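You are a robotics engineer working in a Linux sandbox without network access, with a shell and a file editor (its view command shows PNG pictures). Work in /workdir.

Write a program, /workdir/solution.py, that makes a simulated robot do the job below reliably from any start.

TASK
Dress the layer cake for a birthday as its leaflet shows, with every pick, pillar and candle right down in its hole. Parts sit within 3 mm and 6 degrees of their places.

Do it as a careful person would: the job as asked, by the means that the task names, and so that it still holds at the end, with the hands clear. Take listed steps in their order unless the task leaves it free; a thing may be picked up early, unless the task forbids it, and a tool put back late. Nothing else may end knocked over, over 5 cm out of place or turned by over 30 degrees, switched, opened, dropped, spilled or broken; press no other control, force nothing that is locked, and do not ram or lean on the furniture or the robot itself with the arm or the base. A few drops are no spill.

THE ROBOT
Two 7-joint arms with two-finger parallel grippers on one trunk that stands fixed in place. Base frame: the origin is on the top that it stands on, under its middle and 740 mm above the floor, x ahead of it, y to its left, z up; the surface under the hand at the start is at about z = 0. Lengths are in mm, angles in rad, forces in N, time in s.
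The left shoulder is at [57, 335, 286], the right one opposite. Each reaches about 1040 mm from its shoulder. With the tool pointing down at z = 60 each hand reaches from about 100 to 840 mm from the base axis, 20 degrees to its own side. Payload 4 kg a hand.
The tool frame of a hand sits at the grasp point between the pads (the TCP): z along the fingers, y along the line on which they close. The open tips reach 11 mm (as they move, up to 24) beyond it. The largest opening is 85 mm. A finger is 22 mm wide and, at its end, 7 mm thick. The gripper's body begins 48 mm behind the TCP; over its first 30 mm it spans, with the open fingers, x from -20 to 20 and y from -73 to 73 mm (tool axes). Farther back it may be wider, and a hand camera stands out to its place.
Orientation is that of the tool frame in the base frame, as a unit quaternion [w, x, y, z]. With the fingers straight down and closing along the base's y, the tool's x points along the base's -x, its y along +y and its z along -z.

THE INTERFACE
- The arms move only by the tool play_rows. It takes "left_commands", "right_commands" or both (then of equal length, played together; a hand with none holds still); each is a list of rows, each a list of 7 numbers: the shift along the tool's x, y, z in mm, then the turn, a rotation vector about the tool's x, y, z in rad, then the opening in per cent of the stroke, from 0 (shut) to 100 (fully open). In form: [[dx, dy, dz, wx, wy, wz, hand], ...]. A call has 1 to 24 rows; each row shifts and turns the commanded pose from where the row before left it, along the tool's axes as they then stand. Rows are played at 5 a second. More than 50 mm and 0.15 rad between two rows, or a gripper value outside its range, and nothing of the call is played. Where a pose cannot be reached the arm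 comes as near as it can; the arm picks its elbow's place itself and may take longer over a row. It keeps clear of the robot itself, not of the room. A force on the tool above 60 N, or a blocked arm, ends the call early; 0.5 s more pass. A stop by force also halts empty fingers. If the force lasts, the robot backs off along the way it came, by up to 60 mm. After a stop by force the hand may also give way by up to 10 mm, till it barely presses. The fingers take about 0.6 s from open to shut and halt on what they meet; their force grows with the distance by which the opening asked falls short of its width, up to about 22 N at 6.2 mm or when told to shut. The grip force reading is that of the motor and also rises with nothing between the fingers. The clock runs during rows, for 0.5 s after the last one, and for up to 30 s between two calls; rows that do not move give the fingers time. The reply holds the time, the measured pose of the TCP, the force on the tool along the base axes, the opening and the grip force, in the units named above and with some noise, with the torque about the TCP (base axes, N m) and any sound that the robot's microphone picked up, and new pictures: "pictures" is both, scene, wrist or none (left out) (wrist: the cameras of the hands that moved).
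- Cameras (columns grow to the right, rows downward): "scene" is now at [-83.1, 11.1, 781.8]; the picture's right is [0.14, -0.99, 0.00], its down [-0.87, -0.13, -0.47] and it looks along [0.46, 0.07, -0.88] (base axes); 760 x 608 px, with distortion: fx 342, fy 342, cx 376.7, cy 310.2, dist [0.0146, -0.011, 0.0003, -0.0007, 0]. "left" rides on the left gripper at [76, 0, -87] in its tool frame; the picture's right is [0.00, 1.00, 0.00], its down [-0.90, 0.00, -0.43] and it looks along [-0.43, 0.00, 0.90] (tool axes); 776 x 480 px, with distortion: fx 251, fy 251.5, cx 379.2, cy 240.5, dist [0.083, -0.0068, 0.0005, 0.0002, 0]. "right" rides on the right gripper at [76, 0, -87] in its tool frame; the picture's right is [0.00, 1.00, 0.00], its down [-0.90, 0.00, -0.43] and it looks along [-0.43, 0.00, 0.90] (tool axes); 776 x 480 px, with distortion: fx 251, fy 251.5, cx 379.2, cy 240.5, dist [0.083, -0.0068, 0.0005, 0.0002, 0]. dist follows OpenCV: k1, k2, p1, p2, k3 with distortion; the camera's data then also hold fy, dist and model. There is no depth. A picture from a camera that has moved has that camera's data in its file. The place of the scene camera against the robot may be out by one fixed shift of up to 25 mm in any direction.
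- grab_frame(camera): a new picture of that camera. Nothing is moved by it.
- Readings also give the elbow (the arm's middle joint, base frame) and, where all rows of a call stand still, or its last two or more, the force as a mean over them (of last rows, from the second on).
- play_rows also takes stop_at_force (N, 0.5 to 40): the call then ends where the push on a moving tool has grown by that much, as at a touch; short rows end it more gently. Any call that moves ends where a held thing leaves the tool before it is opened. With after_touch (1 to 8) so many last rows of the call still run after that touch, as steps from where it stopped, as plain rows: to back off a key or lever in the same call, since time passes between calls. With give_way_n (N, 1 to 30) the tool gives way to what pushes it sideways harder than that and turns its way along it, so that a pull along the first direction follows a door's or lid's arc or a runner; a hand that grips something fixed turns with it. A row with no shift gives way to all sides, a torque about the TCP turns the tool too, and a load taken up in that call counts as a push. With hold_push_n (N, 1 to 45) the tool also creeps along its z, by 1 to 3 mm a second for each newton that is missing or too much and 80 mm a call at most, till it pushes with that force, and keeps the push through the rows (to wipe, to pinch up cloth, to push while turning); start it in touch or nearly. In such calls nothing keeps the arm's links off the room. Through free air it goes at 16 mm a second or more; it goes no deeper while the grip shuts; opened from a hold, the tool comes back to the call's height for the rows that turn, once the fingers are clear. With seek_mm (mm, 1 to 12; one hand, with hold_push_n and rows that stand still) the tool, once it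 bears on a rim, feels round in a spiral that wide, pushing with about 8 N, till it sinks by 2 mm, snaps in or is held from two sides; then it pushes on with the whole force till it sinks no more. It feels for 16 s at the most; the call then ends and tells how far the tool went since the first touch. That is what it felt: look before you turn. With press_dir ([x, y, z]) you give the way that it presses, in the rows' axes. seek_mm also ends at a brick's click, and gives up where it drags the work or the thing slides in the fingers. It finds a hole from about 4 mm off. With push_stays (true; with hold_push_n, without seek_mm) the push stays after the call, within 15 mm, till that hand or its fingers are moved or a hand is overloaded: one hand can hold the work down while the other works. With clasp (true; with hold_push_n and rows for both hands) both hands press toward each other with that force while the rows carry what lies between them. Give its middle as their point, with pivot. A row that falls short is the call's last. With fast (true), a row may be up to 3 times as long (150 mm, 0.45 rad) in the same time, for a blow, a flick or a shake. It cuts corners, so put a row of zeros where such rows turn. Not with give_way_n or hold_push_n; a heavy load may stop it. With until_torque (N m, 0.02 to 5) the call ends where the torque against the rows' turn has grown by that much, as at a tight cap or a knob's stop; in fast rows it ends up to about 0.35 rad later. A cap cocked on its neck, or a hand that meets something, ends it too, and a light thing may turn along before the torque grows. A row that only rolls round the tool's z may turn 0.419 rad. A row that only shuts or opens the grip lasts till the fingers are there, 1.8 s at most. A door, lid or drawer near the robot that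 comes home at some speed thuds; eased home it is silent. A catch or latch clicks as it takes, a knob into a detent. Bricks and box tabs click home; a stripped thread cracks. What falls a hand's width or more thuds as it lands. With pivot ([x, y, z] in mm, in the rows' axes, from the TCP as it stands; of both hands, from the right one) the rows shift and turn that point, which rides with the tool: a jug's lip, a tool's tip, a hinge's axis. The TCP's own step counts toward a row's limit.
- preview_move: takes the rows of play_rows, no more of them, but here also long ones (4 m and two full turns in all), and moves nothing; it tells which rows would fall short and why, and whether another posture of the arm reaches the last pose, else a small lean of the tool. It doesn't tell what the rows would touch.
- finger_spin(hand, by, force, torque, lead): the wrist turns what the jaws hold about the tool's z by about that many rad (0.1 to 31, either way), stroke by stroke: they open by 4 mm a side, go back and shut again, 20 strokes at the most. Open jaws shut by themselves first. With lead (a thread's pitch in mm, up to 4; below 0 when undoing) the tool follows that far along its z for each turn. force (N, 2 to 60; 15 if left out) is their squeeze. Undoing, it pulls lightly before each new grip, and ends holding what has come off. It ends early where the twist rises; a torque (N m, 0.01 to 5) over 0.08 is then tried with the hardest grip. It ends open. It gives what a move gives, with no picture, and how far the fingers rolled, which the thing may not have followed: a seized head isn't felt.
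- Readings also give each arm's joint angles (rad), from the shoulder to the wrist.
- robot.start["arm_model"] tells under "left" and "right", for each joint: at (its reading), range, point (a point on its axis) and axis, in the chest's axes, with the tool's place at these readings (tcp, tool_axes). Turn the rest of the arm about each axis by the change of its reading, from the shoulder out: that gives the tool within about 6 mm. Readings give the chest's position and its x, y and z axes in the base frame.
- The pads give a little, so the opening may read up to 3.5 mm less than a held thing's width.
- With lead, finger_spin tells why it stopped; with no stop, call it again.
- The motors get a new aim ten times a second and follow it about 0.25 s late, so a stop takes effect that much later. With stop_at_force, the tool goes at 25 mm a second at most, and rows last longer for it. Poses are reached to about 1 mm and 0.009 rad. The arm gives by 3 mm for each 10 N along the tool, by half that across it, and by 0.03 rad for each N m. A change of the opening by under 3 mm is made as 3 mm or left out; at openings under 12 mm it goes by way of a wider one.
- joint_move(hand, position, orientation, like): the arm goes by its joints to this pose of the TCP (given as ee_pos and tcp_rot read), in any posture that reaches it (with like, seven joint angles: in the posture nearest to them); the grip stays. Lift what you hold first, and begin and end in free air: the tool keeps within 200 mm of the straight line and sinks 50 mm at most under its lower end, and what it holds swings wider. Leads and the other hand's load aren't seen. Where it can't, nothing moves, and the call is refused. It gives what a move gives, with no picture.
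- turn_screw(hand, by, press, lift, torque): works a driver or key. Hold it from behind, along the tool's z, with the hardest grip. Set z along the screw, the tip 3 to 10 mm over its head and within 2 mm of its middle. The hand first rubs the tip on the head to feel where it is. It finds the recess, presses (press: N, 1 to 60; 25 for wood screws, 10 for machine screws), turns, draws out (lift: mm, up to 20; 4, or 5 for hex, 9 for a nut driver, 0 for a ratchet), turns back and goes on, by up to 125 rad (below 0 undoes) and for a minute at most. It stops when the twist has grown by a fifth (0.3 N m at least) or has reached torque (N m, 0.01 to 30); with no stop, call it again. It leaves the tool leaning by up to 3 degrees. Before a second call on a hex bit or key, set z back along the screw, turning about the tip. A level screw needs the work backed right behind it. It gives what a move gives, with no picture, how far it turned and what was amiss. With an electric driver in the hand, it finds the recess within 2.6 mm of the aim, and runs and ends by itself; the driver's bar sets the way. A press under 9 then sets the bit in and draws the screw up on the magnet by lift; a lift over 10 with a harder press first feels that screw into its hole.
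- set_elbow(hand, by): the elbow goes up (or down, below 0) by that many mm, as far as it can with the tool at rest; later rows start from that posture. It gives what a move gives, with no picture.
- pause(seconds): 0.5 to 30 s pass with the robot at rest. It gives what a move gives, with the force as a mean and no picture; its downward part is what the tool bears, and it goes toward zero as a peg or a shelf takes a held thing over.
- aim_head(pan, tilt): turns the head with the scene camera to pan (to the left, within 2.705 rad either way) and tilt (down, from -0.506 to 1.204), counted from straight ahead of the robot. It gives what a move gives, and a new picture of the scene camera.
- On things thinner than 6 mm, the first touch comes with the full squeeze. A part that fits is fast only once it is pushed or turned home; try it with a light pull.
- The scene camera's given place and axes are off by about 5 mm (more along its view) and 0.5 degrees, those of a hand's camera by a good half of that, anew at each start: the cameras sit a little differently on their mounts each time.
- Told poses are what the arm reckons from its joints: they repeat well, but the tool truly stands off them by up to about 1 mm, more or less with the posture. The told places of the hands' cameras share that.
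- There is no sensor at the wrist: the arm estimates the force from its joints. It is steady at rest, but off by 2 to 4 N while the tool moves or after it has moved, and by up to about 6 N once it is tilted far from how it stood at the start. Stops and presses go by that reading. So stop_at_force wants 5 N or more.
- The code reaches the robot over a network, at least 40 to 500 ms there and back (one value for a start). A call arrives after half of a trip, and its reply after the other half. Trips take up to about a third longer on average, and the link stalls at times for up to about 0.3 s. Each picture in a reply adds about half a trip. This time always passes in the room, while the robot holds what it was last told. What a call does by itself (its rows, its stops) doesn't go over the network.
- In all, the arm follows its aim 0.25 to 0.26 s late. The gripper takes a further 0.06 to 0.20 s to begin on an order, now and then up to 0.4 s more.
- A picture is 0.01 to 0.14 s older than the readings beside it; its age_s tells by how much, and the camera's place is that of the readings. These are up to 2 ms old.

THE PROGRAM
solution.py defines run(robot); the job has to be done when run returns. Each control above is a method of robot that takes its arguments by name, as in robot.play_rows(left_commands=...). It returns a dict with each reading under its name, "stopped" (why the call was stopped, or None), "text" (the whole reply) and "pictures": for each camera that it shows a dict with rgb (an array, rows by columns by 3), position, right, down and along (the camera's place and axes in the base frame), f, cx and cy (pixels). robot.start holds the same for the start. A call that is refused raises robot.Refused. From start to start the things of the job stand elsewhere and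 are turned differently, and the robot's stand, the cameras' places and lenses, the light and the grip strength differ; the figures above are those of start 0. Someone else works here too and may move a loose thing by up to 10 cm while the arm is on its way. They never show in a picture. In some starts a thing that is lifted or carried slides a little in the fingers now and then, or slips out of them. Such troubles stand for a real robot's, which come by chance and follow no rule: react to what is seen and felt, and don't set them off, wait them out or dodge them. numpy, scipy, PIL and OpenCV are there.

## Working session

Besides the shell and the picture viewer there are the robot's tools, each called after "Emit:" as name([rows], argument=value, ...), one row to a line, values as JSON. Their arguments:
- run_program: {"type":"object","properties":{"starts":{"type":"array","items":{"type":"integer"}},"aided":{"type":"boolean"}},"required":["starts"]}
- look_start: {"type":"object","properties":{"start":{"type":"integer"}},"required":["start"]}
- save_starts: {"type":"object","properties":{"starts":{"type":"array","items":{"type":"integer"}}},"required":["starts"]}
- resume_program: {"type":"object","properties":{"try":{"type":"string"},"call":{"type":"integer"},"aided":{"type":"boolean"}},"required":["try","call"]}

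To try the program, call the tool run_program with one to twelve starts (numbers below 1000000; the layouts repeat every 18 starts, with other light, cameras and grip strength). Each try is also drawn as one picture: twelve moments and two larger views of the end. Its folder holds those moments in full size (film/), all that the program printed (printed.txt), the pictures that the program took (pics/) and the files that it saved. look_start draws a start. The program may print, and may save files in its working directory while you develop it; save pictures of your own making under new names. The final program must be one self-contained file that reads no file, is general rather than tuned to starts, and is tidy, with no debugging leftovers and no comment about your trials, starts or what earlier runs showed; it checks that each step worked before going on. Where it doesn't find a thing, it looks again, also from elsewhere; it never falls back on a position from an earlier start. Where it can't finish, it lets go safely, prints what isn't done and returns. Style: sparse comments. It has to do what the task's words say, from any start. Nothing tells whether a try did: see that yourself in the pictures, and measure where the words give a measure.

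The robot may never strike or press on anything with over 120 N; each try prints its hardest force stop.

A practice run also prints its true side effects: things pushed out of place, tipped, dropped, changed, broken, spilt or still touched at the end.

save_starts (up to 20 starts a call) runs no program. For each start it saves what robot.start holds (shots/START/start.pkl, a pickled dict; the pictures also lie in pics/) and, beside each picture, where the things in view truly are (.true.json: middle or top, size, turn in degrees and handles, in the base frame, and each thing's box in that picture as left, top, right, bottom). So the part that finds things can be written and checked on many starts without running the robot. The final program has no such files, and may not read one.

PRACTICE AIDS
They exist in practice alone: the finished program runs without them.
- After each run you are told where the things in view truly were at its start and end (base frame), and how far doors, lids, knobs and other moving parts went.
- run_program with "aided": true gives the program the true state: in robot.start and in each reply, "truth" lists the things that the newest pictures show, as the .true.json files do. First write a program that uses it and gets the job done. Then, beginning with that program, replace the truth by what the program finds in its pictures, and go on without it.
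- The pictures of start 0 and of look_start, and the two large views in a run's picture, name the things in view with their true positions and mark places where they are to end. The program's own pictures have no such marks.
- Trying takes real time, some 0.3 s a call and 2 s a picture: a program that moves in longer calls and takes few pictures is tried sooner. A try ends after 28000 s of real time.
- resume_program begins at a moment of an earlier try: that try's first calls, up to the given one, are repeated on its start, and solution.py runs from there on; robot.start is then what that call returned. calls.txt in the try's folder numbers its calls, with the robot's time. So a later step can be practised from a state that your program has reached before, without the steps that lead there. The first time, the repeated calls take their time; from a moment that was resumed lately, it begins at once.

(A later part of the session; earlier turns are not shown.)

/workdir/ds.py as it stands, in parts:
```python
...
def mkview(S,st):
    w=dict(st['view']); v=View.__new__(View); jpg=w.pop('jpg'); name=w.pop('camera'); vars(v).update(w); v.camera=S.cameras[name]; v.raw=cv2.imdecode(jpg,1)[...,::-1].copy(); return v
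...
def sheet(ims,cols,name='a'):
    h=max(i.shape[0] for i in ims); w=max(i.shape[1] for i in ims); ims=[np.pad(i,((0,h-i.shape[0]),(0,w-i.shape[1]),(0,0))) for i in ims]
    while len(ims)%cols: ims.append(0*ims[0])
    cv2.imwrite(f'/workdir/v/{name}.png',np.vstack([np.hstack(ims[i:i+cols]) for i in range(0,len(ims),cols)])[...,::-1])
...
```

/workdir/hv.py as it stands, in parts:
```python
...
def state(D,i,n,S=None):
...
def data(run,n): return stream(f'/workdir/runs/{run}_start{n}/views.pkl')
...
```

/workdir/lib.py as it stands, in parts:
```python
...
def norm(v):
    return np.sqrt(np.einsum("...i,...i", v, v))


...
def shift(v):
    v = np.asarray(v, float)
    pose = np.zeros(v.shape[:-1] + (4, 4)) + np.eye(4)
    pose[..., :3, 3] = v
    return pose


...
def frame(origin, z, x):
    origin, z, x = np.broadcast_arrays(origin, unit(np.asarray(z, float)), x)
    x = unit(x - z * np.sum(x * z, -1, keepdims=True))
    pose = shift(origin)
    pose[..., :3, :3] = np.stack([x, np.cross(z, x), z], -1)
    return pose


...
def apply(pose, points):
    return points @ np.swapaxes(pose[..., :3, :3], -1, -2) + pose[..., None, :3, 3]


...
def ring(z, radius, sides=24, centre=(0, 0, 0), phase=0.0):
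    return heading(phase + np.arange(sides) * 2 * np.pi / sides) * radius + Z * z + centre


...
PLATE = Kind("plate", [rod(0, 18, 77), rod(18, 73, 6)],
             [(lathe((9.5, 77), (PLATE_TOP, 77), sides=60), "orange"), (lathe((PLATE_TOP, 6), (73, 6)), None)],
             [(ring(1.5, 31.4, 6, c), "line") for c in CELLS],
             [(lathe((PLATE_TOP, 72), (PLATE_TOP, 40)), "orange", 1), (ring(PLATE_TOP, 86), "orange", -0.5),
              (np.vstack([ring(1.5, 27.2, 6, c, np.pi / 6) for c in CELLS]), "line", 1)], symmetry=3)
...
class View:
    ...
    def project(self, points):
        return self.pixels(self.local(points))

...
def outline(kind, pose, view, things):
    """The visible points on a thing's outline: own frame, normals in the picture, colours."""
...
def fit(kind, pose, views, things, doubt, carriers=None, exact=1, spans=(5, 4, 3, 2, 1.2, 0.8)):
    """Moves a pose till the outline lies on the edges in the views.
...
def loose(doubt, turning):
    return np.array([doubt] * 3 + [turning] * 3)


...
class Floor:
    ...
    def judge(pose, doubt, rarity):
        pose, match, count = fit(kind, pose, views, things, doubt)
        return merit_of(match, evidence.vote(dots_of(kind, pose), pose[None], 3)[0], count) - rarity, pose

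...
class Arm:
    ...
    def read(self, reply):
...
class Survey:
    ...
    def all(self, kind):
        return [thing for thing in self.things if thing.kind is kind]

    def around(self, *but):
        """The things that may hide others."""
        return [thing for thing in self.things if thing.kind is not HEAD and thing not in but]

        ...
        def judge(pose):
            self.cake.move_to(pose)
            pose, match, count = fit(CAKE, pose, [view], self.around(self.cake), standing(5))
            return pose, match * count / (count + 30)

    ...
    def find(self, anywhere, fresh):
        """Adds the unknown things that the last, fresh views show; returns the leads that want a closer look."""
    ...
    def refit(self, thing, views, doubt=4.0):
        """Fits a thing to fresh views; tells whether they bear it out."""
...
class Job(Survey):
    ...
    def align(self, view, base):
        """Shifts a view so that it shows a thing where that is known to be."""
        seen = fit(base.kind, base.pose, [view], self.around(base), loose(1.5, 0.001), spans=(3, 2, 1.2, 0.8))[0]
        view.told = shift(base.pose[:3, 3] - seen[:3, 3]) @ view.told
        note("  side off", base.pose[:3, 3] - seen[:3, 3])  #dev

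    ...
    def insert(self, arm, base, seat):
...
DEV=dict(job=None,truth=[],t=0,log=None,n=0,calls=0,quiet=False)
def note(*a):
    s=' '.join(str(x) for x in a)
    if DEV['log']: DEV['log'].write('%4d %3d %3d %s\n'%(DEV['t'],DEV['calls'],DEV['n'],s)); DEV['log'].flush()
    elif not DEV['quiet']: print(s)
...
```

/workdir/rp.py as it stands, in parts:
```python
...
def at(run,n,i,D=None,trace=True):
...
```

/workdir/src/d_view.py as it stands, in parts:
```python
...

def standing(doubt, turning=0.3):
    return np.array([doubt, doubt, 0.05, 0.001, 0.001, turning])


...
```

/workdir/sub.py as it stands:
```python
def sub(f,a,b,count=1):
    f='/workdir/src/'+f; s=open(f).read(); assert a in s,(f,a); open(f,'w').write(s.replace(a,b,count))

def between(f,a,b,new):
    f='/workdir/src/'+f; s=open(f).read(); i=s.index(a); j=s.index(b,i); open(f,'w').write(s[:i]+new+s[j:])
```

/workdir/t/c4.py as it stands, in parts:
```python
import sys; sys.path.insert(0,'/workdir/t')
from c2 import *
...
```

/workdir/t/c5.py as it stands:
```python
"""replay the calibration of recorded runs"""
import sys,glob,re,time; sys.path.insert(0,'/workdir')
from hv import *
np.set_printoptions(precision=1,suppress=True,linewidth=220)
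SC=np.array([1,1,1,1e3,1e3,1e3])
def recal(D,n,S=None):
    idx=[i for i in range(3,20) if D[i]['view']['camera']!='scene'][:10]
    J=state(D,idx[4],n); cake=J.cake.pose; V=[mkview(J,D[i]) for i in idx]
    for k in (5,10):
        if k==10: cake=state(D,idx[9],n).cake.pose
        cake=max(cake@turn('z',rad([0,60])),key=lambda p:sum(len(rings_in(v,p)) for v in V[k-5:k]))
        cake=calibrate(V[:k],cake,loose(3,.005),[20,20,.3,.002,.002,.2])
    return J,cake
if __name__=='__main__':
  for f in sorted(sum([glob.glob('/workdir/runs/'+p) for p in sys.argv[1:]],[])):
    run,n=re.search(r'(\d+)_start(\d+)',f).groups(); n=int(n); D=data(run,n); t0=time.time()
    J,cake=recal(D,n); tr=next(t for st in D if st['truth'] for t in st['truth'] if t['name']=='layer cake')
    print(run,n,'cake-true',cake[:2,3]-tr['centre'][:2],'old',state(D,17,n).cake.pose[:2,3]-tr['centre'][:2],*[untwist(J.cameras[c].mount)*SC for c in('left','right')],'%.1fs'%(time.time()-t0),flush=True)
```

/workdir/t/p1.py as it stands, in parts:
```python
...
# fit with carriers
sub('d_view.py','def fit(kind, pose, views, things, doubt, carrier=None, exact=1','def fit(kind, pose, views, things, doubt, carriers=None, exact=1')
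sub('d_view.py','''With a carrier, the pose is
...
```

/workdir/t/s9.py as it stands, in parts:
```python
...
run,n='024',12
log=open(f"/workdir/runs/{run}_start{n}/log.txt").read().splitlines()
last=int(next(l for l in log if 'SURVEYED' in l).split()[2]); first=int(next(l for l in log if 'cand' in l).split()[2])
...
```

```bash
cd /workdir && cat > /tmp/e2.py <<'E'
import sys; sys.path.insert(0,'/workdir')
from sub import *
between('h_job.py','        seen = fit(base.kind, base.pose, [view], self.around(base), loose(1.5','    def both_views','''        def judge(start):
            pose, match, count = fit(base.kind, shift(start) @ base.pose, [view], self.around(base), loose(1.5, 0.001),
                                     spans=(3, 2, 1.2, 0.8))
            off = base.pose[:3, 3] - pose[:3, 3]
            return match * count / (count + 10) - 0.015 * norm(off) - 0.05 * start.any(), off

        across = frame(np.zeros(3), base.centre - view.eye, view.pose[:3, 0])
        tried = [judge(start) for start in apply(across, np.vstack([np.zeros(3), ring(0, 3, 6)]))]
        view.told = shift(max(tried, key=lambda pair: pair[0])[1]) @ view.told
        note("  side off", max(tried, key=lambda pair: pair[0])[1], "%.2f" % max(m for m, _ in tried), "first", tried[0][1], "%.2f" % tried[0][0])  #dev

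''')
E
python /tmp/e2.py && python build.py && cat > t/c6.py <<'E'
"""replay side alignments: python t/c6.py RUN N [new calibration 0|1]"""
import sys,re; sys.path.insert(0,'/workdir/t')
from c5 import *
import rp
run,n=sys.argv[1],int(sys.argv[2]); D=data(run,n); DEV['quiet']=True
J0,_=recal(D,n)
L=open(f'/workdir/runs/{run}_start{n}/log.txt').read().splitlines()
J=rp.at(run,n,20,D); out=[]
import lib
msgs=[]; lib.note=lambda *a: msgs.append(' '.join(str(x) for x in a))
for j,l in enumerate(L):
    if 'side off' in l and 'refit' in L[j-1] and L[j-1].split()[2]==l.split()[2]:
        i=int(l.split()[2])-2
        if len(sys.argv)>4 and not int(sys.argv[4])<=i<=int(sys.argv[5]): continue
        J=state(D,i,n,J)
        if sys.argv[3]=='1':
            for c in('left','right'): J.cameras[c].mount=J0.cameras[c].mount
        own,side=mkview(J,D[i]),mkview(J,D[i+1]); name=L[j-1].split()[4]
        tcp=own.tools[own.camera.name][:3,3]
        cands=[t for t in J.things if t.kind.name.split()[0]==name and t.placed]
        if not cands: continue
        base=min(cands,key=lambda t:norm((t.centre-tcp)[:2]))
        J.refit(base,[own],3.0); J.refit(base,[own],1.0); msgs.clear(); J.align(side,base)
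        print(i,name,'was',l[l.find('['):],'now',msgs[0][11:],'<<<<' if msgs[0].split('first')[0].split(']')[0].split('[')[1]!=msgs[0].split('first')[1].split(']')[0].split('[')[1] else '')
E
python t/c6.py 028 128 0 > /tmp/a0.txt & python t/c6.py 028 128 1 > /tmp/a1.txt; wait; grep -c . /tmp/a0.txt; grep '<<<<' /tmp/a0.txt; echo; cat /tmp/a1.txt | cut -c1-130
```

```text
103
45 cake was [ 0.  0. -0.] now [-1.9 -2.8  0.9] 0.57 first [-0.3 -0.5  0.1] 0.24 <<<<
47 cake was [ 0.  0. -0.] now [-2.1 -2.8  0.9] 0.56 first [-0.3 -0.4 -0. ] 0.23 <<<<
49 cake was [0. 0. 0.] now [-2.5 -2.7  1.1] 0.55 first [-0.1 -0.5 -0.3] 0.22 <<<<
51 cake was [-0. -0. -0.] now [-2.2 -2.9  1.1] 0.57 first [-0.2 -0.2  0.1] 0.18 <<<<
94 cake was [ 0.4  1.1 -0.1] now [ 0.5  1.8 -0.3] 0.55 first [ 0.3  1.1 -0.1] 0.49 <<<<
96 cake was [ 0.3  1.  -0.1] now [ 0.6  1.8 -0.3] 0.53 first [ 0.3  1.  -0.1] 0.46 <<<<
98 cake was [ 0.5  1.  -0.1] now [ 0.7  1.6 -0.4] 0.51 first [ 0.5  0.9 -0.1] 0.49 <<<<
100 cake was [ 0.4  1.  -0. ] now [ 0.6  1.8 -0.3] 0.53 first [ 0.3  0.8 -0.1] 0.47 <<<<
116 cake was [ 0.  0. -0.] now [ 1.7  2.1 -1.2] 0.76 first [ 0.2 -0.2 -0.7] 0.23 <<<<
118 cake was [0. 0. 0.] now [ 1.7  2.1 -1.2] 0.76 first [ 0.1 -0.2 -0.7] 0.23 <<<<
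120 cake was [0. 0. 0.] now [ 1.8  2.  -1.2] 0.77 first [ 0.1 -0.2 -0.6] 0.22 <<<<
122 cake was [0. 0. 0.] now [ 2.   2.  -1.1] 0.75 first [ 0.1 -0.1 -0.5] 0.22 <<<<
124 cake was [0. 0. 0.] now [ 1.8  2.  -1.2] 0.77 first [ 0.1 -0.2 -0.6] 0.23 <<<<
126 cake was [0. 0. 0.] now [ 2.1  1.9 -1.1] 0.75 first [ 0.1 -0.1 -0.5] 0.22 <<<<
128 cake was [ 0.  0. -0.] now [ 1.6  2.2 -1.2] 0.75 first [ 0.1 -0.2 -0.6] 0.23 <<<<
130 cake was [0. 0. 0.] now [ 2.1  2.  -1.2] 0.75 first [ 0.2 -0.1 -0.5] 0.22 <<<<
132 cake was [-0. -0.  0.] now [ 1.7  2.1 -1.2] 0.76 first [ 0.1 -0.2 -0.6] 0.22 <<<<
136 cake was [0. 0. 0.] now [ 1.9  1.8 -1. ] 0.77 first [ 0.  -0.4 -0.7] 0.23 <<<<
138 cake was [ 0.  0. -0.] now [ 1.8  1.6 -1. ] 0.77 first [-0.  -0.6 -1.1] 0.21 <<<<
140 cake was [0. 0. 0.] now [ 1.9  1.6 -1. ] 0.76 first [-0.1 -0.4 -0.9] 0.22 <<<<
142 cake was [0. 0. 0.] now [ 1.9  1.9 -0.9] 0.75 first [ 0.1 -0.4 -0.8] 0.23 <<<<
144 cake was [-0. -0.  0.] now [ 2.1  1.9 -1. ] 0.75 first [ 0.1 -0.2 -0.6] 0.23 <<<<
146 cake was [-0. -0.  0.] now [ 1.9  1.8 -1. ] 0.76 first [-0.1 -0.3 -0.6] 0.21 <<<<
148 cake was [ 0.  0. -0.] now [ 1.8  1.6 -0.9] 0.76 first [ 0.  -0.6 -1.1] 0.22 <<<<
150 cake was [0. 0. 0.] now [ 1.7  2.  -1. ] 0.76 first [ 0.1 -0.4 -0.9] 0.24 <<<<
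154 cake was [0. 0. 0.] now [ 2.   2.2 -1. ] 0.76 first [ 0.3 -0.2 -0.8] 0.24 <<<<
156 cake was [ 0. -0.  0.] now [ 2.   2.2 -1.1] 0.76 first [ 0.3 -0.2 -0.8] 0.23 <<<<
158 cake was [-0. -0.  0.] now [ 1.9  2.1 -1.1] 0.76 first [ 0.3 -0.3 -0.9] 0.24 <<<<
160 cake was [ 0.  0. -0.] now [ 1.9  2.1 -1.1] 0.76 first [ 0.2 -0.2 -0.8] 0.23 <<<<
162 cake was [0. 0. 0.] now [ 2.   1.9 -1. ] 0.76 first [ 0.2 -0.2 -0.6] 0.24 <<<<
164 cake was [ 0.  0. -0.] now [ 2.   2.1 -1.1] 0.76 first [ 0.2 -0.2 -0.7] 0.23 <<<<
180 cake was [-0.7  0.8 -1. ] now [-3.4 -0.4 -0.8] 0.33 first [-1.5  0.4 -0.8] 0.25 <<<<
182 cake was [ 0.3  0.2 -0.8] now [-3.8 -0.7 -0.8] 0.31 first [ 0.3  0.2 -0.8] 0.23 <<<<
184 cake was [ 0.4  0.8 -0.9] now [-3.6 -0.3 -0.8] 0.30 first [ 0.3  0.8 -1. ] 0.23 <<<<
186 cake was [-0.9  0.8 -1. ] now [-3.6 -0.5 -0.9] 0.31 first [-0.8  0.5 -0.9] 0.22 <<<<
188 cake was [-0.2  0.7 -1. ] now [-3.5 -0.3 -1. ] 0.30 first [-0.3  0.7 -0.9] 0.20 <<<<
190 cake was [ 0.4  0.5 -0.8] now [-3.7 -0.3 -1. ] 0.29 first [ 0.4  0.7 -0.8] 0.21 <<<<
192 cake was [ 0.3  0.5 -0.7] now [-3.7 -0.1 -1. ] 0.30 first [ 0.3  0.6 -0.7] 0.21 <<<<
194 cake was [-1.6  0.  -0.6] now [-3.6 -0.3 -0.9] 0.32 first [-0.7  0.4 -0.8] 0.22 <<<<
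196 cake was [ 0.4  0.3 -0.7] now [-3.7 -0.3 -1.1] 0.28 first [ 0.3  0.3 -0.8] 0.20 <<<<
198 cake was [ 0.6  0.5 -0.8] now [-3.7 -0.3 -1.1] 0.29 first [ 0.7  0.5 -0.7] 0.22 <<<<
202 cake was [-1.3 -0.1 -0. ] now [-3.5 -0.4 -1. ] 0.31 first [-0.9  0.4 -0.6] 0.20 <<<<
204 cake was [-2.1 -0.5  0.1] now [-3.5 -0.2 -1.1] 0.31 first [-2.  -0.4  0. ] 0.22 <<<<
206 cake was [-0.1  0.5 -0.7] now [-3.7 -0.1 -1.2] 0.31 first [-0.   0.6 -0.9] 0.19 <<<<
227 cake was [ 0.5  0.3 -1.2] now [ 2.4  1.7 -1.6] 0.56 first [ 0.5  0.3 -1. ] 0.20 <<<<
229 cake was [ 0.3  0.2 -1.2] now [ 2.4  1.8 -1.7] 0.56 first [ 0.3  0.3 -1.1] 0.21 <<<<
257 cake was [0.3 0.3 0.2] now [-3.  -1.6  1. ] 0.33 first [0.3 0.4 0.3] 0.28 <<<<
259 cake was [0.1 0.3 0.1] now [-3.2 -1.8  1.1] 0.35 first [-0.   0.3 -0.1] 0.28 <<<<
261 cake was [0.  0.2 0.1] now [-3.  -1.9  1.3] 0.35 first [0.1 0.2 0.1] 0.29 <<<<
263 cake was [0.1 0.  0.3] now [-3.2 -1.8  1.3] 0.34 first [ 0.3 -0.3  0.4] 0.27 <<<<
265 cake was [-0.   0.4  0. ] now [-3.3 -1.7  1.2] 0.34 first [-0.   0.3  0.1] 0.28 <<<<
267 cake was [ 0.1 -0.   0.3] now [-3.2 -1.6  1.5] 0.34 first [ 0.2 -0.5  0.5] 0.29 <<<<
278 cake was [ 1.3  1.4 -1.1] now [ 1.6  1.8 -1.3] 0.50 first [ 1.2  1.2 -1.1] 0.38 <<<<
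280 cake was [ 1.2  0.9 -0.9] now [ 2.1  2.8 -1.1] 0.47 first [ 1.1  0.9 -0.9] 0.38 <<<<
287 cake was [-0.3  0.8 -1.2] now [ 2.1  2.4 -0.2] 0.53 first [-0.2  0.9 -1.1] 0.42 <<<<
297 cake was [ 1.7  1.1 -0.6] now [ 1.9  1.2 -0.6] 0.57 first [ 1.7  1.  -0.7] 0.46 <<<<
303 cake was [-0.1 -0.4  1.8] now [-3.3 -1.1  0.2] 0.42 first [-0.1 -0.5  1.7] 0.16 <<<<
305 cake was [-0.2 -1.   0.2] now [-3.4 -1.3  0.5] 0.40 first [-0.  -1.   0.3] 0.15 <<<<
330 plate was [-1.  -1.2  1.2] now [-2.8  0.5 -0.3] 0.50 first [-1.  -1.2  1.2] 0.39 <<<<
332 plate was [-0.9 -1.3  1.2] now [-2.6  0.4 -0.3] 0.49 first [-0.8 -1.3  1.2] 0.38 <<<<
334 plate was [-0.9 -0.7  1.2] now [-2.6  0.7 -0.2] 0.56 first [-0.9 -0.8  1.2] 0.41 <<<<
343 plate was [-3.  -1.1 -0.2] now [-3.8 -2.6  0.2] 0.45 first [-3.  -1.  -0.3] 0.42 <<<<
345 plate was [-1.8 -1.  -0.3] now [-4.  -2.4 -0.1] 0.33 first [-2.  -0.8 -0.5] 0.23 <<<<
353 plate was [-1.1 -0.1 -2.1] now [-3.5 -2.  -0. ] 0.42 first [-1.3 -0.2 -2. ] 0.22 <<<<
355 plate was [ 0.2 -0.6 -1.1] now [-4.1 -2.8  0.1] 0.44 first [ 0.2 -0.5 -1.2] 0.22 <<<<
357 plate was [-1.1 -0.3 -1.9] now [-3.7 -2.2 -0.4] 0.38 first [-0.6 -0.  -1.5] 0.17 <<<<
359 plate was [ 0.3 -0.4 -0.8] now [-4.  -2.3  0. ] 0.40 first [ 0.1 -0.5 -0.8] 0.23 <<<<
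361 plate was [-1.8 -0.6 -1.7] now [-3.6 -2.1 -0.3] 0.40 first [-1.4 -0.5 -1.7] 0.18 <<<<
363 plate was [ 0.  -0.3 -0.8] now [-4.  -2.5  0.3] 0.41 first [-0.4 -0.3 -1.3] 0.24 <<<<
365 plate was [-1.2 -1.1 -0.9] now [-3.4 -1.8  0. ] 0.39 first [-0.7 -0.8 -1. ] 0.23 <<<<
367 plate was [-0.7 -0.5 -1.4] now [-3.3 -2.1  0.3] 0.42 first [-0.6 -0.7 -1.2] 0.25 <<<<
369 plate was [-0.6 -1.  -0.9] now [-3.5 -2.   0.3] 0.43 first [-0.6 -0.8 -1.1] 0.24 <<<<
371 plate was [-0.6 -1.2 -0.6] now [-3.6 -2.2  0.2] 0.38 first [-0.6 -1.  -0.8] 0.26 <<<<
388 hexagon was [-1.1  0.2 -0.7] now [-2.3 -3.2 -1. ] 0.55 first [-1.   0.3 -0.9] 0.31 <<<<
390 hexagon was [-1.2  0.3 -1.1] now [-2.3 -3.1 -1. ] 0.55 first [-1.2  0.3 -1.1] 0.34 <<<<
392 hexagon was [-1.5 -0.1 -0.7] now [-2.  -2.9 -1.5] 0.53 first [-1.4 -0.1 -0.4] 0.36 <<<<
417 hexagon was [-1.5 -2.4  0. ] now [-1.7 -2.5  0. ] 0.63 first [-1.4 -2.6  0.2] 0.62 <<<<
419 hexagon was [-1.6 -2.5  0.2] now [-1.9 -2.5  0.1] 0.63 first [-1.5 -2.3  0.1] 0.51 <<<<
421 hexagon was [-1.4 -2.1  0. ] now [-2.  -2.6 -0. ] 0.64 first [-1.5 -2.1 -0. ] 0.47 <<<<
428 holder was [-1.7 -1.6 -0.5] now [-2.  -2.2 -0.9] 0.57 first [-1.6 -1.4 -0.5] 0.27 <<<<
430 holder was [-0.6 -0.1  0.3] now [-2.2 -2.2 -0.9] 0.49 first [-0.4 -0.1  0.4] 0.15 <<<<
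436 holder was [0.4 0.3 0.3] now [-3.  -1.9 -1.8] 0.55 first [0.4 0.3 0.3] 0.23 <<<<
438 holder was [0.4 0.5 0.4] now [-2.9 -1.7 -1.6] 0.56 first [0.5 0.5 0.4] 0.21 <<<<
440 holder was [0.4 0.2 0.3] now [-3.  -1.9 -1.8] 0.56 first [0.4 0.3 0.2] 0.23 <<<<
442 holder was [0.3 0.4 0.4] now [-3.1 -1.9 -1.6] 0.55 first [0.2 0.4 0.4] 0.23 <<<<
444 holder was [0.3 0.4 0.4] now [-3.1 -1.9 -1.6] 0.55 first [0.2 0.4 0.4] 0.21 <<<<
446 holder was [0.3 0.4 0.4] now [-3.  -1.8 -1.6] 0.55 first [0.3 0.4 0.3] 0.20 <<<<
448 holder was [0.5 0.3 0.4] now [-2.8 -1.8 -1.7] 0.56 first [0.6 0.3 0.4] 0.21 <<<<
452 holder was [-0.3 -0.2 -0. ] now [-1.2 -2.6 -0.3] 0.49 first [-0.3 -0.2 -0.1] 0.23 <<<<
454 holder was [-0.3 -0.3  0. ] now [-1.2 -2.7 -0.2] 0.50 first [-0.2 -0.4 -0. ] 0.23 <<<<
456 holder was [-0.3  0.2 -0.4] now [-1.4 -2.4  0.4] 0.43 first [-0.3  0.2 -0.4] 0.20 <<<<

45 cake was [ 0.  0. -0.] now [-1.2 -0.8  1. ] 0.85 first [-1.2 -0.8  1. ] 0.85 
47 cake was [ 0.  0. -0.] now [-1.3 -0.8  1. ] 0.85 first [-1.3 -0.8  1. ] 0.85 
49 cake was [0. 0. 0.] now [-1.6 -0.7  1.1] 0.84 first [-1.6 -0.7  1.1] 0.84 
51 cake was [-0. -0. -0.] now [-1.4 -0.9  1.1] 0.84 first [-1.4 -0.9  1.1] 0.84 
62 cake was [-0.2 -0.7  1.3] now [-0.7 -1.3  0.5] 0.76 first [-0.7 -1.3  0.5] 0.76 
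64 cake was [-0.3 -0.5  1.2] now [-0.8 -1.1  0.4] 0.76 first [-0.8 -1.1  0.4] 0.76 
66 cake was [-0.1 -0.3  1.2] now [-0.6 -1.   0.4] 0.74 first [-0.6 -1.   0.4] 0.74 
94 cake was [ 0.4  1.1 -0.1] now [-0.4  2.7 -1.3] 0.53 first [-0.6  1.  -1.1] 0.23 <<<<
96 cake was [ 0.3  1.  -0.1] now [-0.3  2.8 -1.3] 0.54 first [-0.7  0.8 -1. ] 0.23 <<<<
98 cake was [ 0.5  1.  -0.1] now [-0.1  2.5 -1.3] 0.53 first [-0.7  1.  -1.4] 0.30 <<<<
100 cake was [ 0.4  1.  -0. ] now [-0.3  2.6 -1.5] 0.52 first [-0.7  0.8 -1.1] 0.24 <<<<
116 cake was [ 0.  0. -0.] now [ 1.6  2.5 -1.6] 0.77 first [ 0.2  0.1 -0.8] 0.22 <<<<
118 cake was [0. 0. 0.] now [ 1.7  2.5 -1.6] 0.78 first [ 0.2  0.  -0.8] 0.21 <<<<
120 cake was [0. 0. 0.] now [ 1.8  2.3 -1.6] 0.78 first [ 0.2  0.1 -0.7] 0.22 <<<<
122 cake was [0. 0. 0.] now [ 1.9  2.4 -1.5] 0.78 first [ 0.3  0.1 -0.7] 0.22 <<<<
124 cake was [0. 0. 0.] now [ 1.7  2.4 -1.5] 0.78 first [ 0.2  0.1 -0.7] 0.23 <<<<
126 cake was [0. 0. 0.] now [ 2.   2.3 -1.5] 0.78 first [ 0.2  0.  -0.7] 0.21 <<<<
128 cake was [ 0.  0. -0.] now [ 1.5  2.6 -1.6] 0.78 first [ 0.2  0.2 -0.7] 0.22 <<<<
130 cake was [0. 0. 0.] now [ 2.   2.4 -1.5] 0.78 first [ 0.2 -0.1 -0.8] 0.21 <<<<
132 cake was [-0. -0.  0.] now [ 1.6  2.5 -1.6] 0.78 first [ 0.2  0.1 -0.8] 0.21 <<<<
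136 cake was [0. 0. 0.] now [ 1.8  2.1 -1.4] 0.79 first [ 0.3 -0.1 -0.7] 0.24 <<<<
138 cake was [ 0.  0. -0.] now [ 1.7  2.  -1.4] 0.79 first [ 0.2 -0.3 -0.8] 0.24 <<<<
140 cake was [0. 0. 0.] now [ 1.7  2.  -1.4] 0.79 first [ 0.2 -0.2 -0.8] 0.24 <<<<
142 cake was [0. 0. 0.] now [ 1.8  2.3 -1.3] 0.79 first [ 0.3 -0.  -0.7] 0.24 <<<<
144 cake was [-0. -0.  0.] now [ 2.   2.3 -1.4] 0.79 first [ 0.3 -0.1 -0.8] 0.23 <<<<
146 cake was [-0. -0.  0.] now [ 1.9  2.1 -1.4] 0.78 first [ 0.2 -0.1 -0.6] 0.24 <<<<
148 cake was [ 0.  0. -0.] now [ 1.8  2.  -1.4] 0.79 first [ 0.2 -0.2 -0.7] 0.24 <<<<
150 cake was [0. 0. 0.] now [ 1.6  2.4 -1.4] 0.79 first [ 0.3 -0.  -0.8] 0.25 <<<<
154 cake was [0. 0. 0.] now [ 1.9  2.6 -1.4] 0.79 first [ 0.2 -0.5 -1. ] 0.24 <<<<
156 cake was [ 0. -0.  0.] now [ 1.9  2.5 -1.5] 0.78 first [ 0.2 -0.5 -1.1] 0.23 <<<<
158 cake was [-0. -0.  0.] now [ 1.8  2.5 -1.5] 0.79 first [ 0.3 -0.1 -0.8] 0.22 <<<<
160 cake was [ 0.  0. -0.] now [ 1.8  2.5 -1.5] 0.79 first [ 0.3 -0.2 -0.9] 0.21 <<<<
162 cake was [0. 0. 0.] now [ 1.9  2.3 -1.4] 0.79 first [ 0.4 -0.1 -0.8] 0.22 <<<<
164 cake was [ 0.  0. -0.] now [ 1.8  2.5 -1.4] 0.79 first [ 0.3 -0.2 -0.9] 0.22 <<<<
180 cake was [-0.7  0.8 -1. ] now [-2.3 -0.4  0.4] 0.46 first [-2.3 -0.4  0.4] 0.46 
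182 cake was [ 0.3  0.2 -0.8] now [-2.8 -0.3  0.6] 0.37 first [-2.3 -0.3  0.1] 0.37 <<<<
184 cake was [ 0.4  0.8 -0.9] now [-2.3 -0.   0.2] 0.40 first [-2.3 -0.   0.2] 0.40 
186 cake was [-0.9  0.8 -1. ] now [-2.3 -0.4  0.3] 0.44 first [-2.3 -0.4  0.3] 0.44 
188 cake was [-0.2  0.7 -1. ] now [-2.2 -0.3  0.3] 0.44 first [-2.2 -0.3  0.3] 0.44 
190 cake was [ 0.4  0.5 -0.8] now [-2.4 -0.2  0.3] 0.44 first [-2.4 -0.2  0.3] 0.44 
192 cake was [ 0.3  0.5 -0.7] now [-2.4 -0.2  0.3] 0.43 first [-2.4 -0.2  0.3] 0.43 
194 cake was [-1.6  0.  -0.6] now [-2.3 -0.2  0.3] 0.44 first [-2.3 -0.2  0.3] 0.44 
196 cake was [ 0.4  0.3 -0.7] now [-2.3 -0.2  0.2] 0.41 first [-2.3 -0.2  0.2] 0.41 
198 cake was [ 0.6  0.5 -0.8] now [-2.4 -0.3  0.2] 0.43 first [-2.4 -0.3  0.2] 0.43 
202 cake was [-1.3 -0.1 -0. ] now [-2.3 -0.3  0.2] 0.41 first [-2.3 -0.3  0.2] 0.41 
204 cake was [-2.1 -0.5  0.1] now [-2.3 -0.5  0.3] 0.42 first [-2.3 -0.5  0.3] 0.42 
206 cake was [-0.1  0.5 -0.7] now [-2.7 -0.3  0.6] 0.36 first [-2.2 -0.2 -0.2] 0.36 <<<<
227 cake was [ 0.5  0.3 -1.2] now [ 2.   1.5 -0.1] 0.72 first [ 2.   1.5 -0.1] 0.72 
229 cake was [ 0.3  0.2 -1.2] now [ 1.9  1.6 -0.1] 0.71 first [ 1.9  1.6 -0.1] 0.71 
257 cake was [0.3 0.3 0.2] now [-1.2 -0.9 -0.5] 0.51 first [-1.2 -0.9 -0.5] 0.51 
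259 cake was [0.1 0.3 0.1] now [-1.4 -0.9 -0.4] 0.51 first [-1.4 -0.9 -0.4] 0.51 
261 cake was [0.  0.2 0.1] now [-1.3 -0.9 -0.3] 0.50 first [-1.3 -0.9 -0.3] 0.50 
263 cake was [0.1 0.  0.3] now [-1.5 -1.  -0.2] 0.51 first [-1.5 -1.  -0.2] 0.51 
265 cake was [-0.   0.4  0. ] now [-1.5 -0.9 -0.2] 0.52 first [-1.5 -0.9 -0.2] 0.52 
267 cake was [ 0.1 -0.   0.3] now [-1.4 -0.8  0. ] 0.50 first [-1.4 -0.8  0. ] 0.50 
278 cake was [ 1.3  1.4 -1.1] now [ 1.   1.6 -0.1] 0.58 first [ 1.   1.6 -0.1] 0.58 
280 cake was [ 1.2  0.9 -0.9] now [ 0.8  1.  -0.1] 0.55 first [ 0.8  1.  -0.1] 0.55 
287 cake was [-0.3  0.8 -1.2] now [ 0.7  1.  -0.5] 0.59 first [ 0.7  1.  -0.5] 0.59 
289 cake was [-0.   0.9 -1.1] now [ 0.6  0.9 -0.4] 0.51 first [ 0.6  0.9 -0.4] 0.51 
295 cake was [ 1.6  1.3 -0.5] now [1.5 1.7 0.2] 0.67 first [1.5 1.7 0.2] 0.67 
297 cake was [ 1.7  1.1 -0.6] now [1.8 1.7 0.4] 0.57 first [1.6 1.6 0.4] 0.52 <<<<
303 cake was [-0.1 -0.4  1.8] now [-0.8 -0.6  0.2] 0.53 first [-0.8 -0.6  0.2] 0.53 
305 cake was [-0.2 -1.   0.2] now [-0.8 -0.8  0.4] 0.52 first [-0.8 -0.8  0.4] 0.52 
314 plate was [-1.1 -2.1 -0.1] now [-2.2 -1.6  0.1] 0.62 first [-2.2 -1.6  0.1] 0.62 
316 plate was [-1.4 -2.4  0.1] now [-3.  -1.7 -0.1] 0.62 first [-1.7 -2.   1. ] 0.51 <<<<
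330 plate was [-1.  -1.2  1.2] now [-1.5 -1.4  0. ] 0.56 first [-1.5 -1.4  0. ] 0.56 
332 plate was [-0.9 -1.3  1.2] now [-1.5 -1.5  0. ] 0.57 first [-1.5 -1.5  0. ] 0.57 
334 plate was [-0.9 -0.7  1.2] now [-1.6 -1.2  0.1] 0.60 first [-1.6 -1.2  0.1] 0.60 
343 plate was [-3.  -1.1 -0.2] now [-2.2 -1.8  0.8] 0.54 first [-2.2 -1.8  0.8] 0.54 
345 plate was [-1.8 -1.  -0.3] now [-2.1 -1.6  0.7] 0.37 first [-2.1 -1.6  0.7] 0.37 
353 plate was [-1.1 -0.1 -2.1] now [-1.6 -0.9  0.5] 0.47 first [-1.6 -0.9  0.5] 0.47 
355 plate was [ 0.2 -0.6 -1.1] now [-1.9 -1.4  0.5] 0.52 first [-1.9 -1.4  0.5] 0.52 
357 plate was [-1.1 -0.3 -1.9] now [-2.2 -0.7  0.7] 0.45 first [-1.7 -1.   0.3] 0.41 <<<<
359 plate was [ 0.3 -0.4 -0.8] now [-1.6 -1.   0.1] 0.47 first [-1.6 -1.   0.1] 0.47 
361 plate was [-1.8 -0.6 -1.7] now [-2.2 -0.6  0.6] 0.44 first [-1.7 -0.9  0.3] 0.41 <<<<
363 plate was [ 0.  -0.3 -0.8] now [-2.3 -0.9  0.8] 0.48 first [-1.5 -1.3  0.5] 0.42 <<<<
365 plate was [-1.2 -1.1 -0.9] now [-2.1 -0.2  0.8] 0.46 first [-1.2 -0.6  0.5] 0.40 <<<<
367 plate was [-0.7 -0.5 -1.4] now [-2.1 -0.3  0.9] 0.47 first [-1.1 -0.7  0.4] 0.41 <<<<
369 plate was [-0.6 -1.  -0.9] now [-2.1 -0.3  0.8] 0.46 first [-1.2 -0.6  0.4] 0.44 <<<<
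371 plate was [-0.6 -1.2 -0.6] now [-2.3 -0.5  0.9] 0.45 first [-1.2 -0.8  0.2] 0.40 <<<<
388 hexagon was [-1.1  0.2 -0.7] now [-3.2 -2.4 -0.4] 0.57 first [-0.6  0.3  0.3] 0.32 <<<<
390 hexagon was [-1.2  0.3 -1.1] now [-3.2 -2.3 -0.5] 0.56 first [-0.5  0.4  0.3] 0.32 <<<<
392 hexagon was [-1.5 -0.1 -0.7] now [-3.1 -2.4 -0.5] 0.57 first [ 0.   0.5 -0. ] 0.38 <<<<
403 hexagon was [-1.5 -1.1 -0.2] now [-0.7 -1.9 -0.3] 0.68 first [-0.7 -1.9 -0.3] 0.68 
405 hexagon was [-1.4 -1.1 -0.3] now [-0.6 -2.  -0.3] 0.67 first [-0.6 -2.  -0.3] 0.67 
407 hexagon was [-1.  -1.1 -0.3] now [-0.  -2.1 -0.3] 0.69 first [-0.  -2.1 -0.3] 0.69 
417 hexagon was [-1.5 -2.4  0. ] now [-0.2 -1.8  0.2] 0.70 first [-0.2 -1.8  0.2] 0.70 
419 hexagon was [-1.6 -2.5  0.2] now [-0.4 -1.7  0.2] 0.70 first [-0.4 -1.7  0.2] 0.70 
421 hexagon was [-1.4 -2.1  0. ] now [-0.5 -1.8  0.1] 0.71 first [-0.5 -1.8  0.1] 0.71 
428 holder was [-1.7 -1.6 -0.5] now [-2.9 -1.7 -0.3] 0.56 first [ 0.6  0.3 -0. ] 0.12 <<<<
430 holder was [-0.6 -0.1  0.3] now [-3.4 -1.5 -0.1] 0.48 first [ 0.5 -0.1 -0.7] 0.20 <<<<
436 holder was [0.4 0.3 0.3] now [-3.6 -0.7 -1.1] 0.57 first [0.8 0.2 0.4] 0.18 <<<<
438 holder was [0.4 0.5 0.4] now [-3.4 -0.6 -0.9] 0.57 first [0.9 0.3 0.3] 0.18 <<<<
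440 holder was [0.4 0.2 0.3] now [-3.5 -0.8 -1.1] 0.57 first [0.9 0.2 0.2] 0.18 <<<<
442 holder was [0.3 0.4 0.4] now [-3.6 -1.  -0.9] 0.56 first [0.7 0.2 0.3] 0.17 <<<<
444 holder was [0.3 0.4 0.4] now [-3.6 -0.7 -0.9] 0.54 first [0.8 0.1 0.3] 0.18 <<<<
446 holder was [0.3 0.4 0.4] now [-3.6 -0.7 -0.9] 0.54 first [0.7 0.3 0.4] 0.19 <<<<
448 holder was [0.5 0.3 0.4] now [-3.4 -0.8 -1. ] 0.56 first [0.7 0.2 0.2] 0.16 <<<<
452 holder was [-0.3 -0.2 -0. ] now [-0.7 -1.6 -0.6] 0.56 first [-0.7 -1.6 -0.6] 0.56 
454 holder was [-0.3 -0.3  0. ] now [-0.8 -1.7 -0.6] 0.57 first [-0.8 -1.7 -0.6] 0.57 
456 holder was [-0.3  0.2 -0.4] now [-1.2 -1.3  0. ] 0.47 first [-1.2 -1.3  0. ] 0.47 
503 holder was [-1.2 -0.7  0.2] now [-0.8 -1.3 -0.2] 0.56 first [-0.8 -1.3 -0.2] 0.56 
505 holder was [-1.2 -0.6  0.3] now [-0.8 -1.3 -0.1] 0.53 first [-0.8 -1.3 -0.1] 0.53 
```

```bash
cd /workdir && cat > /tmp/e3.py <<'E'
import sys; sys.path.insert(0,'/workdir')
from sub import *
between('h_job.py','        def judge(start):\n','    def both_views','''        seen = fit_nearby(base.kind, base.pose, view, self.around(base), loose(1.5, 0.001), base.centre - view.eye)[0]
        view.told = shift(base.pose[:3, 3] - seen[:3, 3]) @ view.told
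        note("  side off", base.pose[:3, 3] - seen[:3, 3])  #dev

''')
sub('d_view.py','def standing(doubt, turning=0.3):','''def fit_nearby(kind, pose, view, things, doubt, axis):
    """The best of the fits from a pose and from places beside it, across an axis; edges that lie close may mislead one."""
    starts = apply(frame(np.zeros(3), axis, view.pose[:3, 0]), np.vstack([np.zeros(3), ring(0, 3, 6)]))
    fits = [fit(kind, shift(start) @ pose, [view], things, doubt, spans=(3, 2, 1.2, 0.8)) for start in starts]
    merits = [match * count / (count + 10) - 0.015 * norm((found - pose)[:3, 3]) for found, match, count in fits]
    return fits[np.argmax(merits - 0.05 * starts.any(1))]


def standing(doubt, turning=0.3):''')
E
python /tmp/e3.py && python build.py && cat > t/c7.py <<'E'
"""replay refits of placed bases: single fit vs. fits from nearby"""
import sys,re; sys.path.insert(0,'/workdir/t')
from c5 import *
import rp
DEV['quiet']=True
for key in sys.argv[1:]:
  run,n=key.split('_'); n=int(n); D=data(run,n)
  L=open(f'/workdir/runs/{run}_start{n}/log.txt').read().splitlines()
  J=rp.at(run,n,20,D); tot=0; bad=[]; ms=[]
  for j,l in enumerate(L[:-1]):
    w=l.split()
    if len(w)>4 and w[3]=='refit' and w[4] in('cake','plate','hexagon','holder') and L[j-1].split()[2]!=w[2]:
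        i=int(w[2])-1-('side off' in L[j+1])
        J=state(D,i,n,J); own=mkview(J,D[i]); arm=next((a for a in J.arms if a.name==own.camera.name),None)
        if not arm or not arm.held: continue
        cands=[t for t in J.things if t.kind.name.split()[0]==w[4] and t.placed]
        if not cands: continue
        base=min(cands,key=lambda t:norm((t.centre-arm.held.centre)[:2])); d=standing(1. if 'side off' in L[j+1] else 4.,.004)
        a=fit(base.kind,base.pose,[own],J.around(base),d); b=fit_nearby(base.kind,base.pose,own,J.around(base),d,Z); tot+=1; ms.append(a[1])
        if norm((a[0]-b[0])[:3,3])>.7: bad.append('   %d %s %s %.2f n%d -> %s %.2f n%d'%(i,w[4],(a[0]-base.pose)[:2,3],a[1],a[2],(b[0]-base.pose)[:2,3],b[1],b[2]))
  print(key,tot,'differ',len(bad),'match pct',np.percentile(ms,[0,10,50]).round(2).tolist()); print('\n'.join(bad[:8]),flush=True)
E
python t/c7.py 028_128 028_117 028_119 027_114 > /tmp/a0.txt & python t/c7.py 028_120 028_121 028_123 027_131 027_116 > /tmp/a1.txt; wait; cat /tmp/a0.txt /tmp/a1.txt
```

```text
028_128 109 differ 3 match pct [0.23, 0.61, 0.81]
   254 cake [-1.8 -1.1] 0.31 n222 -> [-3.4 -2.6] 0.79 n227
   256 cake [-2.2 -1.4] 0.36 n220 -> [-3.4 -2.5] 0.79 n227
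   435 holder [-0.4 -1.7] 0.23 n34 -> [-1. -4.] 0.77 n34
028_117 46 differ 0 match pct [0.38, 0.52, 0.75]

028_119 48 differ 1 match pct [0.33, 0.54, 0.73]
   188 plate [-0.4  0.2] 0.53 n196 -> [0.9 0.8] 0.61 n194
027_114 51 differ 1 match pct [0.37, 0.45, 0.68]
   201 plate [-0.4 -0.7] 0.48 n123 -> [-0.5  0. ] 0.50 n121
028_120 48 differ 0 match pct [0.17, 0.45, 0.74]

028_121 51 differ 2 match pct [0.4, 0.61, 0.76]
   235 plate [ 0.5 -1.5] 0.55 n256 -> [-0.3  0.6] 0.54 n262
   243 plate [-0.4  1.2] 0.45 n208 -> [-1.6  0.9] 0.58 n211
028_123 42 differ 0 match pct [0.43, 0.54, 0.67]

027_131 46 differ 3 match pct [0.18, 0.49, 0.72]
   201 cake [-0.4 -0.2] 0.21 n82 -> [1.5 1.6] 0.43 n72
   203 cake [-0.4 -0.6] 0.18 n82 -> [1.5 1.3] 0.43 n69
   259 plate [ 0.2 -0.4] 0.42 n194 -> [ 0.4 -2. ] 0.52 n200
027_116 49 differ 1 match pct [0.36, 0.49, 0.72]
   252 plate [ 0.3 -0.9] 0.46 n198 -> [ 0.1 -2.2] 0.53 n198
```

```bash
cd /workdir && cat > t/c8.py <<'E'
import sys,re; sys.path.insert(0,'/workdir/t')
from c5 import *
import rp
DEV['quiet']=True; ims=[]
for run,n,i in (('028',121,235),('028',121,243),('027',131,259)):
    D=data(run,n); J=rp.at(run,n,i,D); own=mkview(J,D[i]); base=J.all(PLATE)[0]; d=standing(2.,.004)
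    for p,m,c in (fit(base.kind,base.pose,[own],J.around(base),standing(1.,.004)),fit_nearby(base.kind,base.pose,own,J.around(base),d,Z)):
        u=own.project(base.pose[:3,3]).round(); hx,hy=190,130; k=2
        im=cv2.resize(cv2.getRectSubPix(own.raw,(2*hx,2*hy),tuple(map(float,u-.5))),None,fx=k,fy=k,interpolation=cv2.INTER_CUBIC)
        q,_,_=outline(base.kind,p,own,J.around(base))
        for a in (own.project(apply(p,q))-u+[hx,hy]+.5)*k-.5: cv2.circle(im,tuple((a*16).round().astype(int).tolist()),14,(0,0,255),-1,cv2.LINE_AA,4)
        cv2.putText(im,'%d %d %s %.2f'%(n,i,(p-base.pose)[:2,3],m),(2,14),0,.5,(255,0,0),1); ims.append(im)
sheet(ims,2)
E
python t/c8.py
```

```text
(no output)
```

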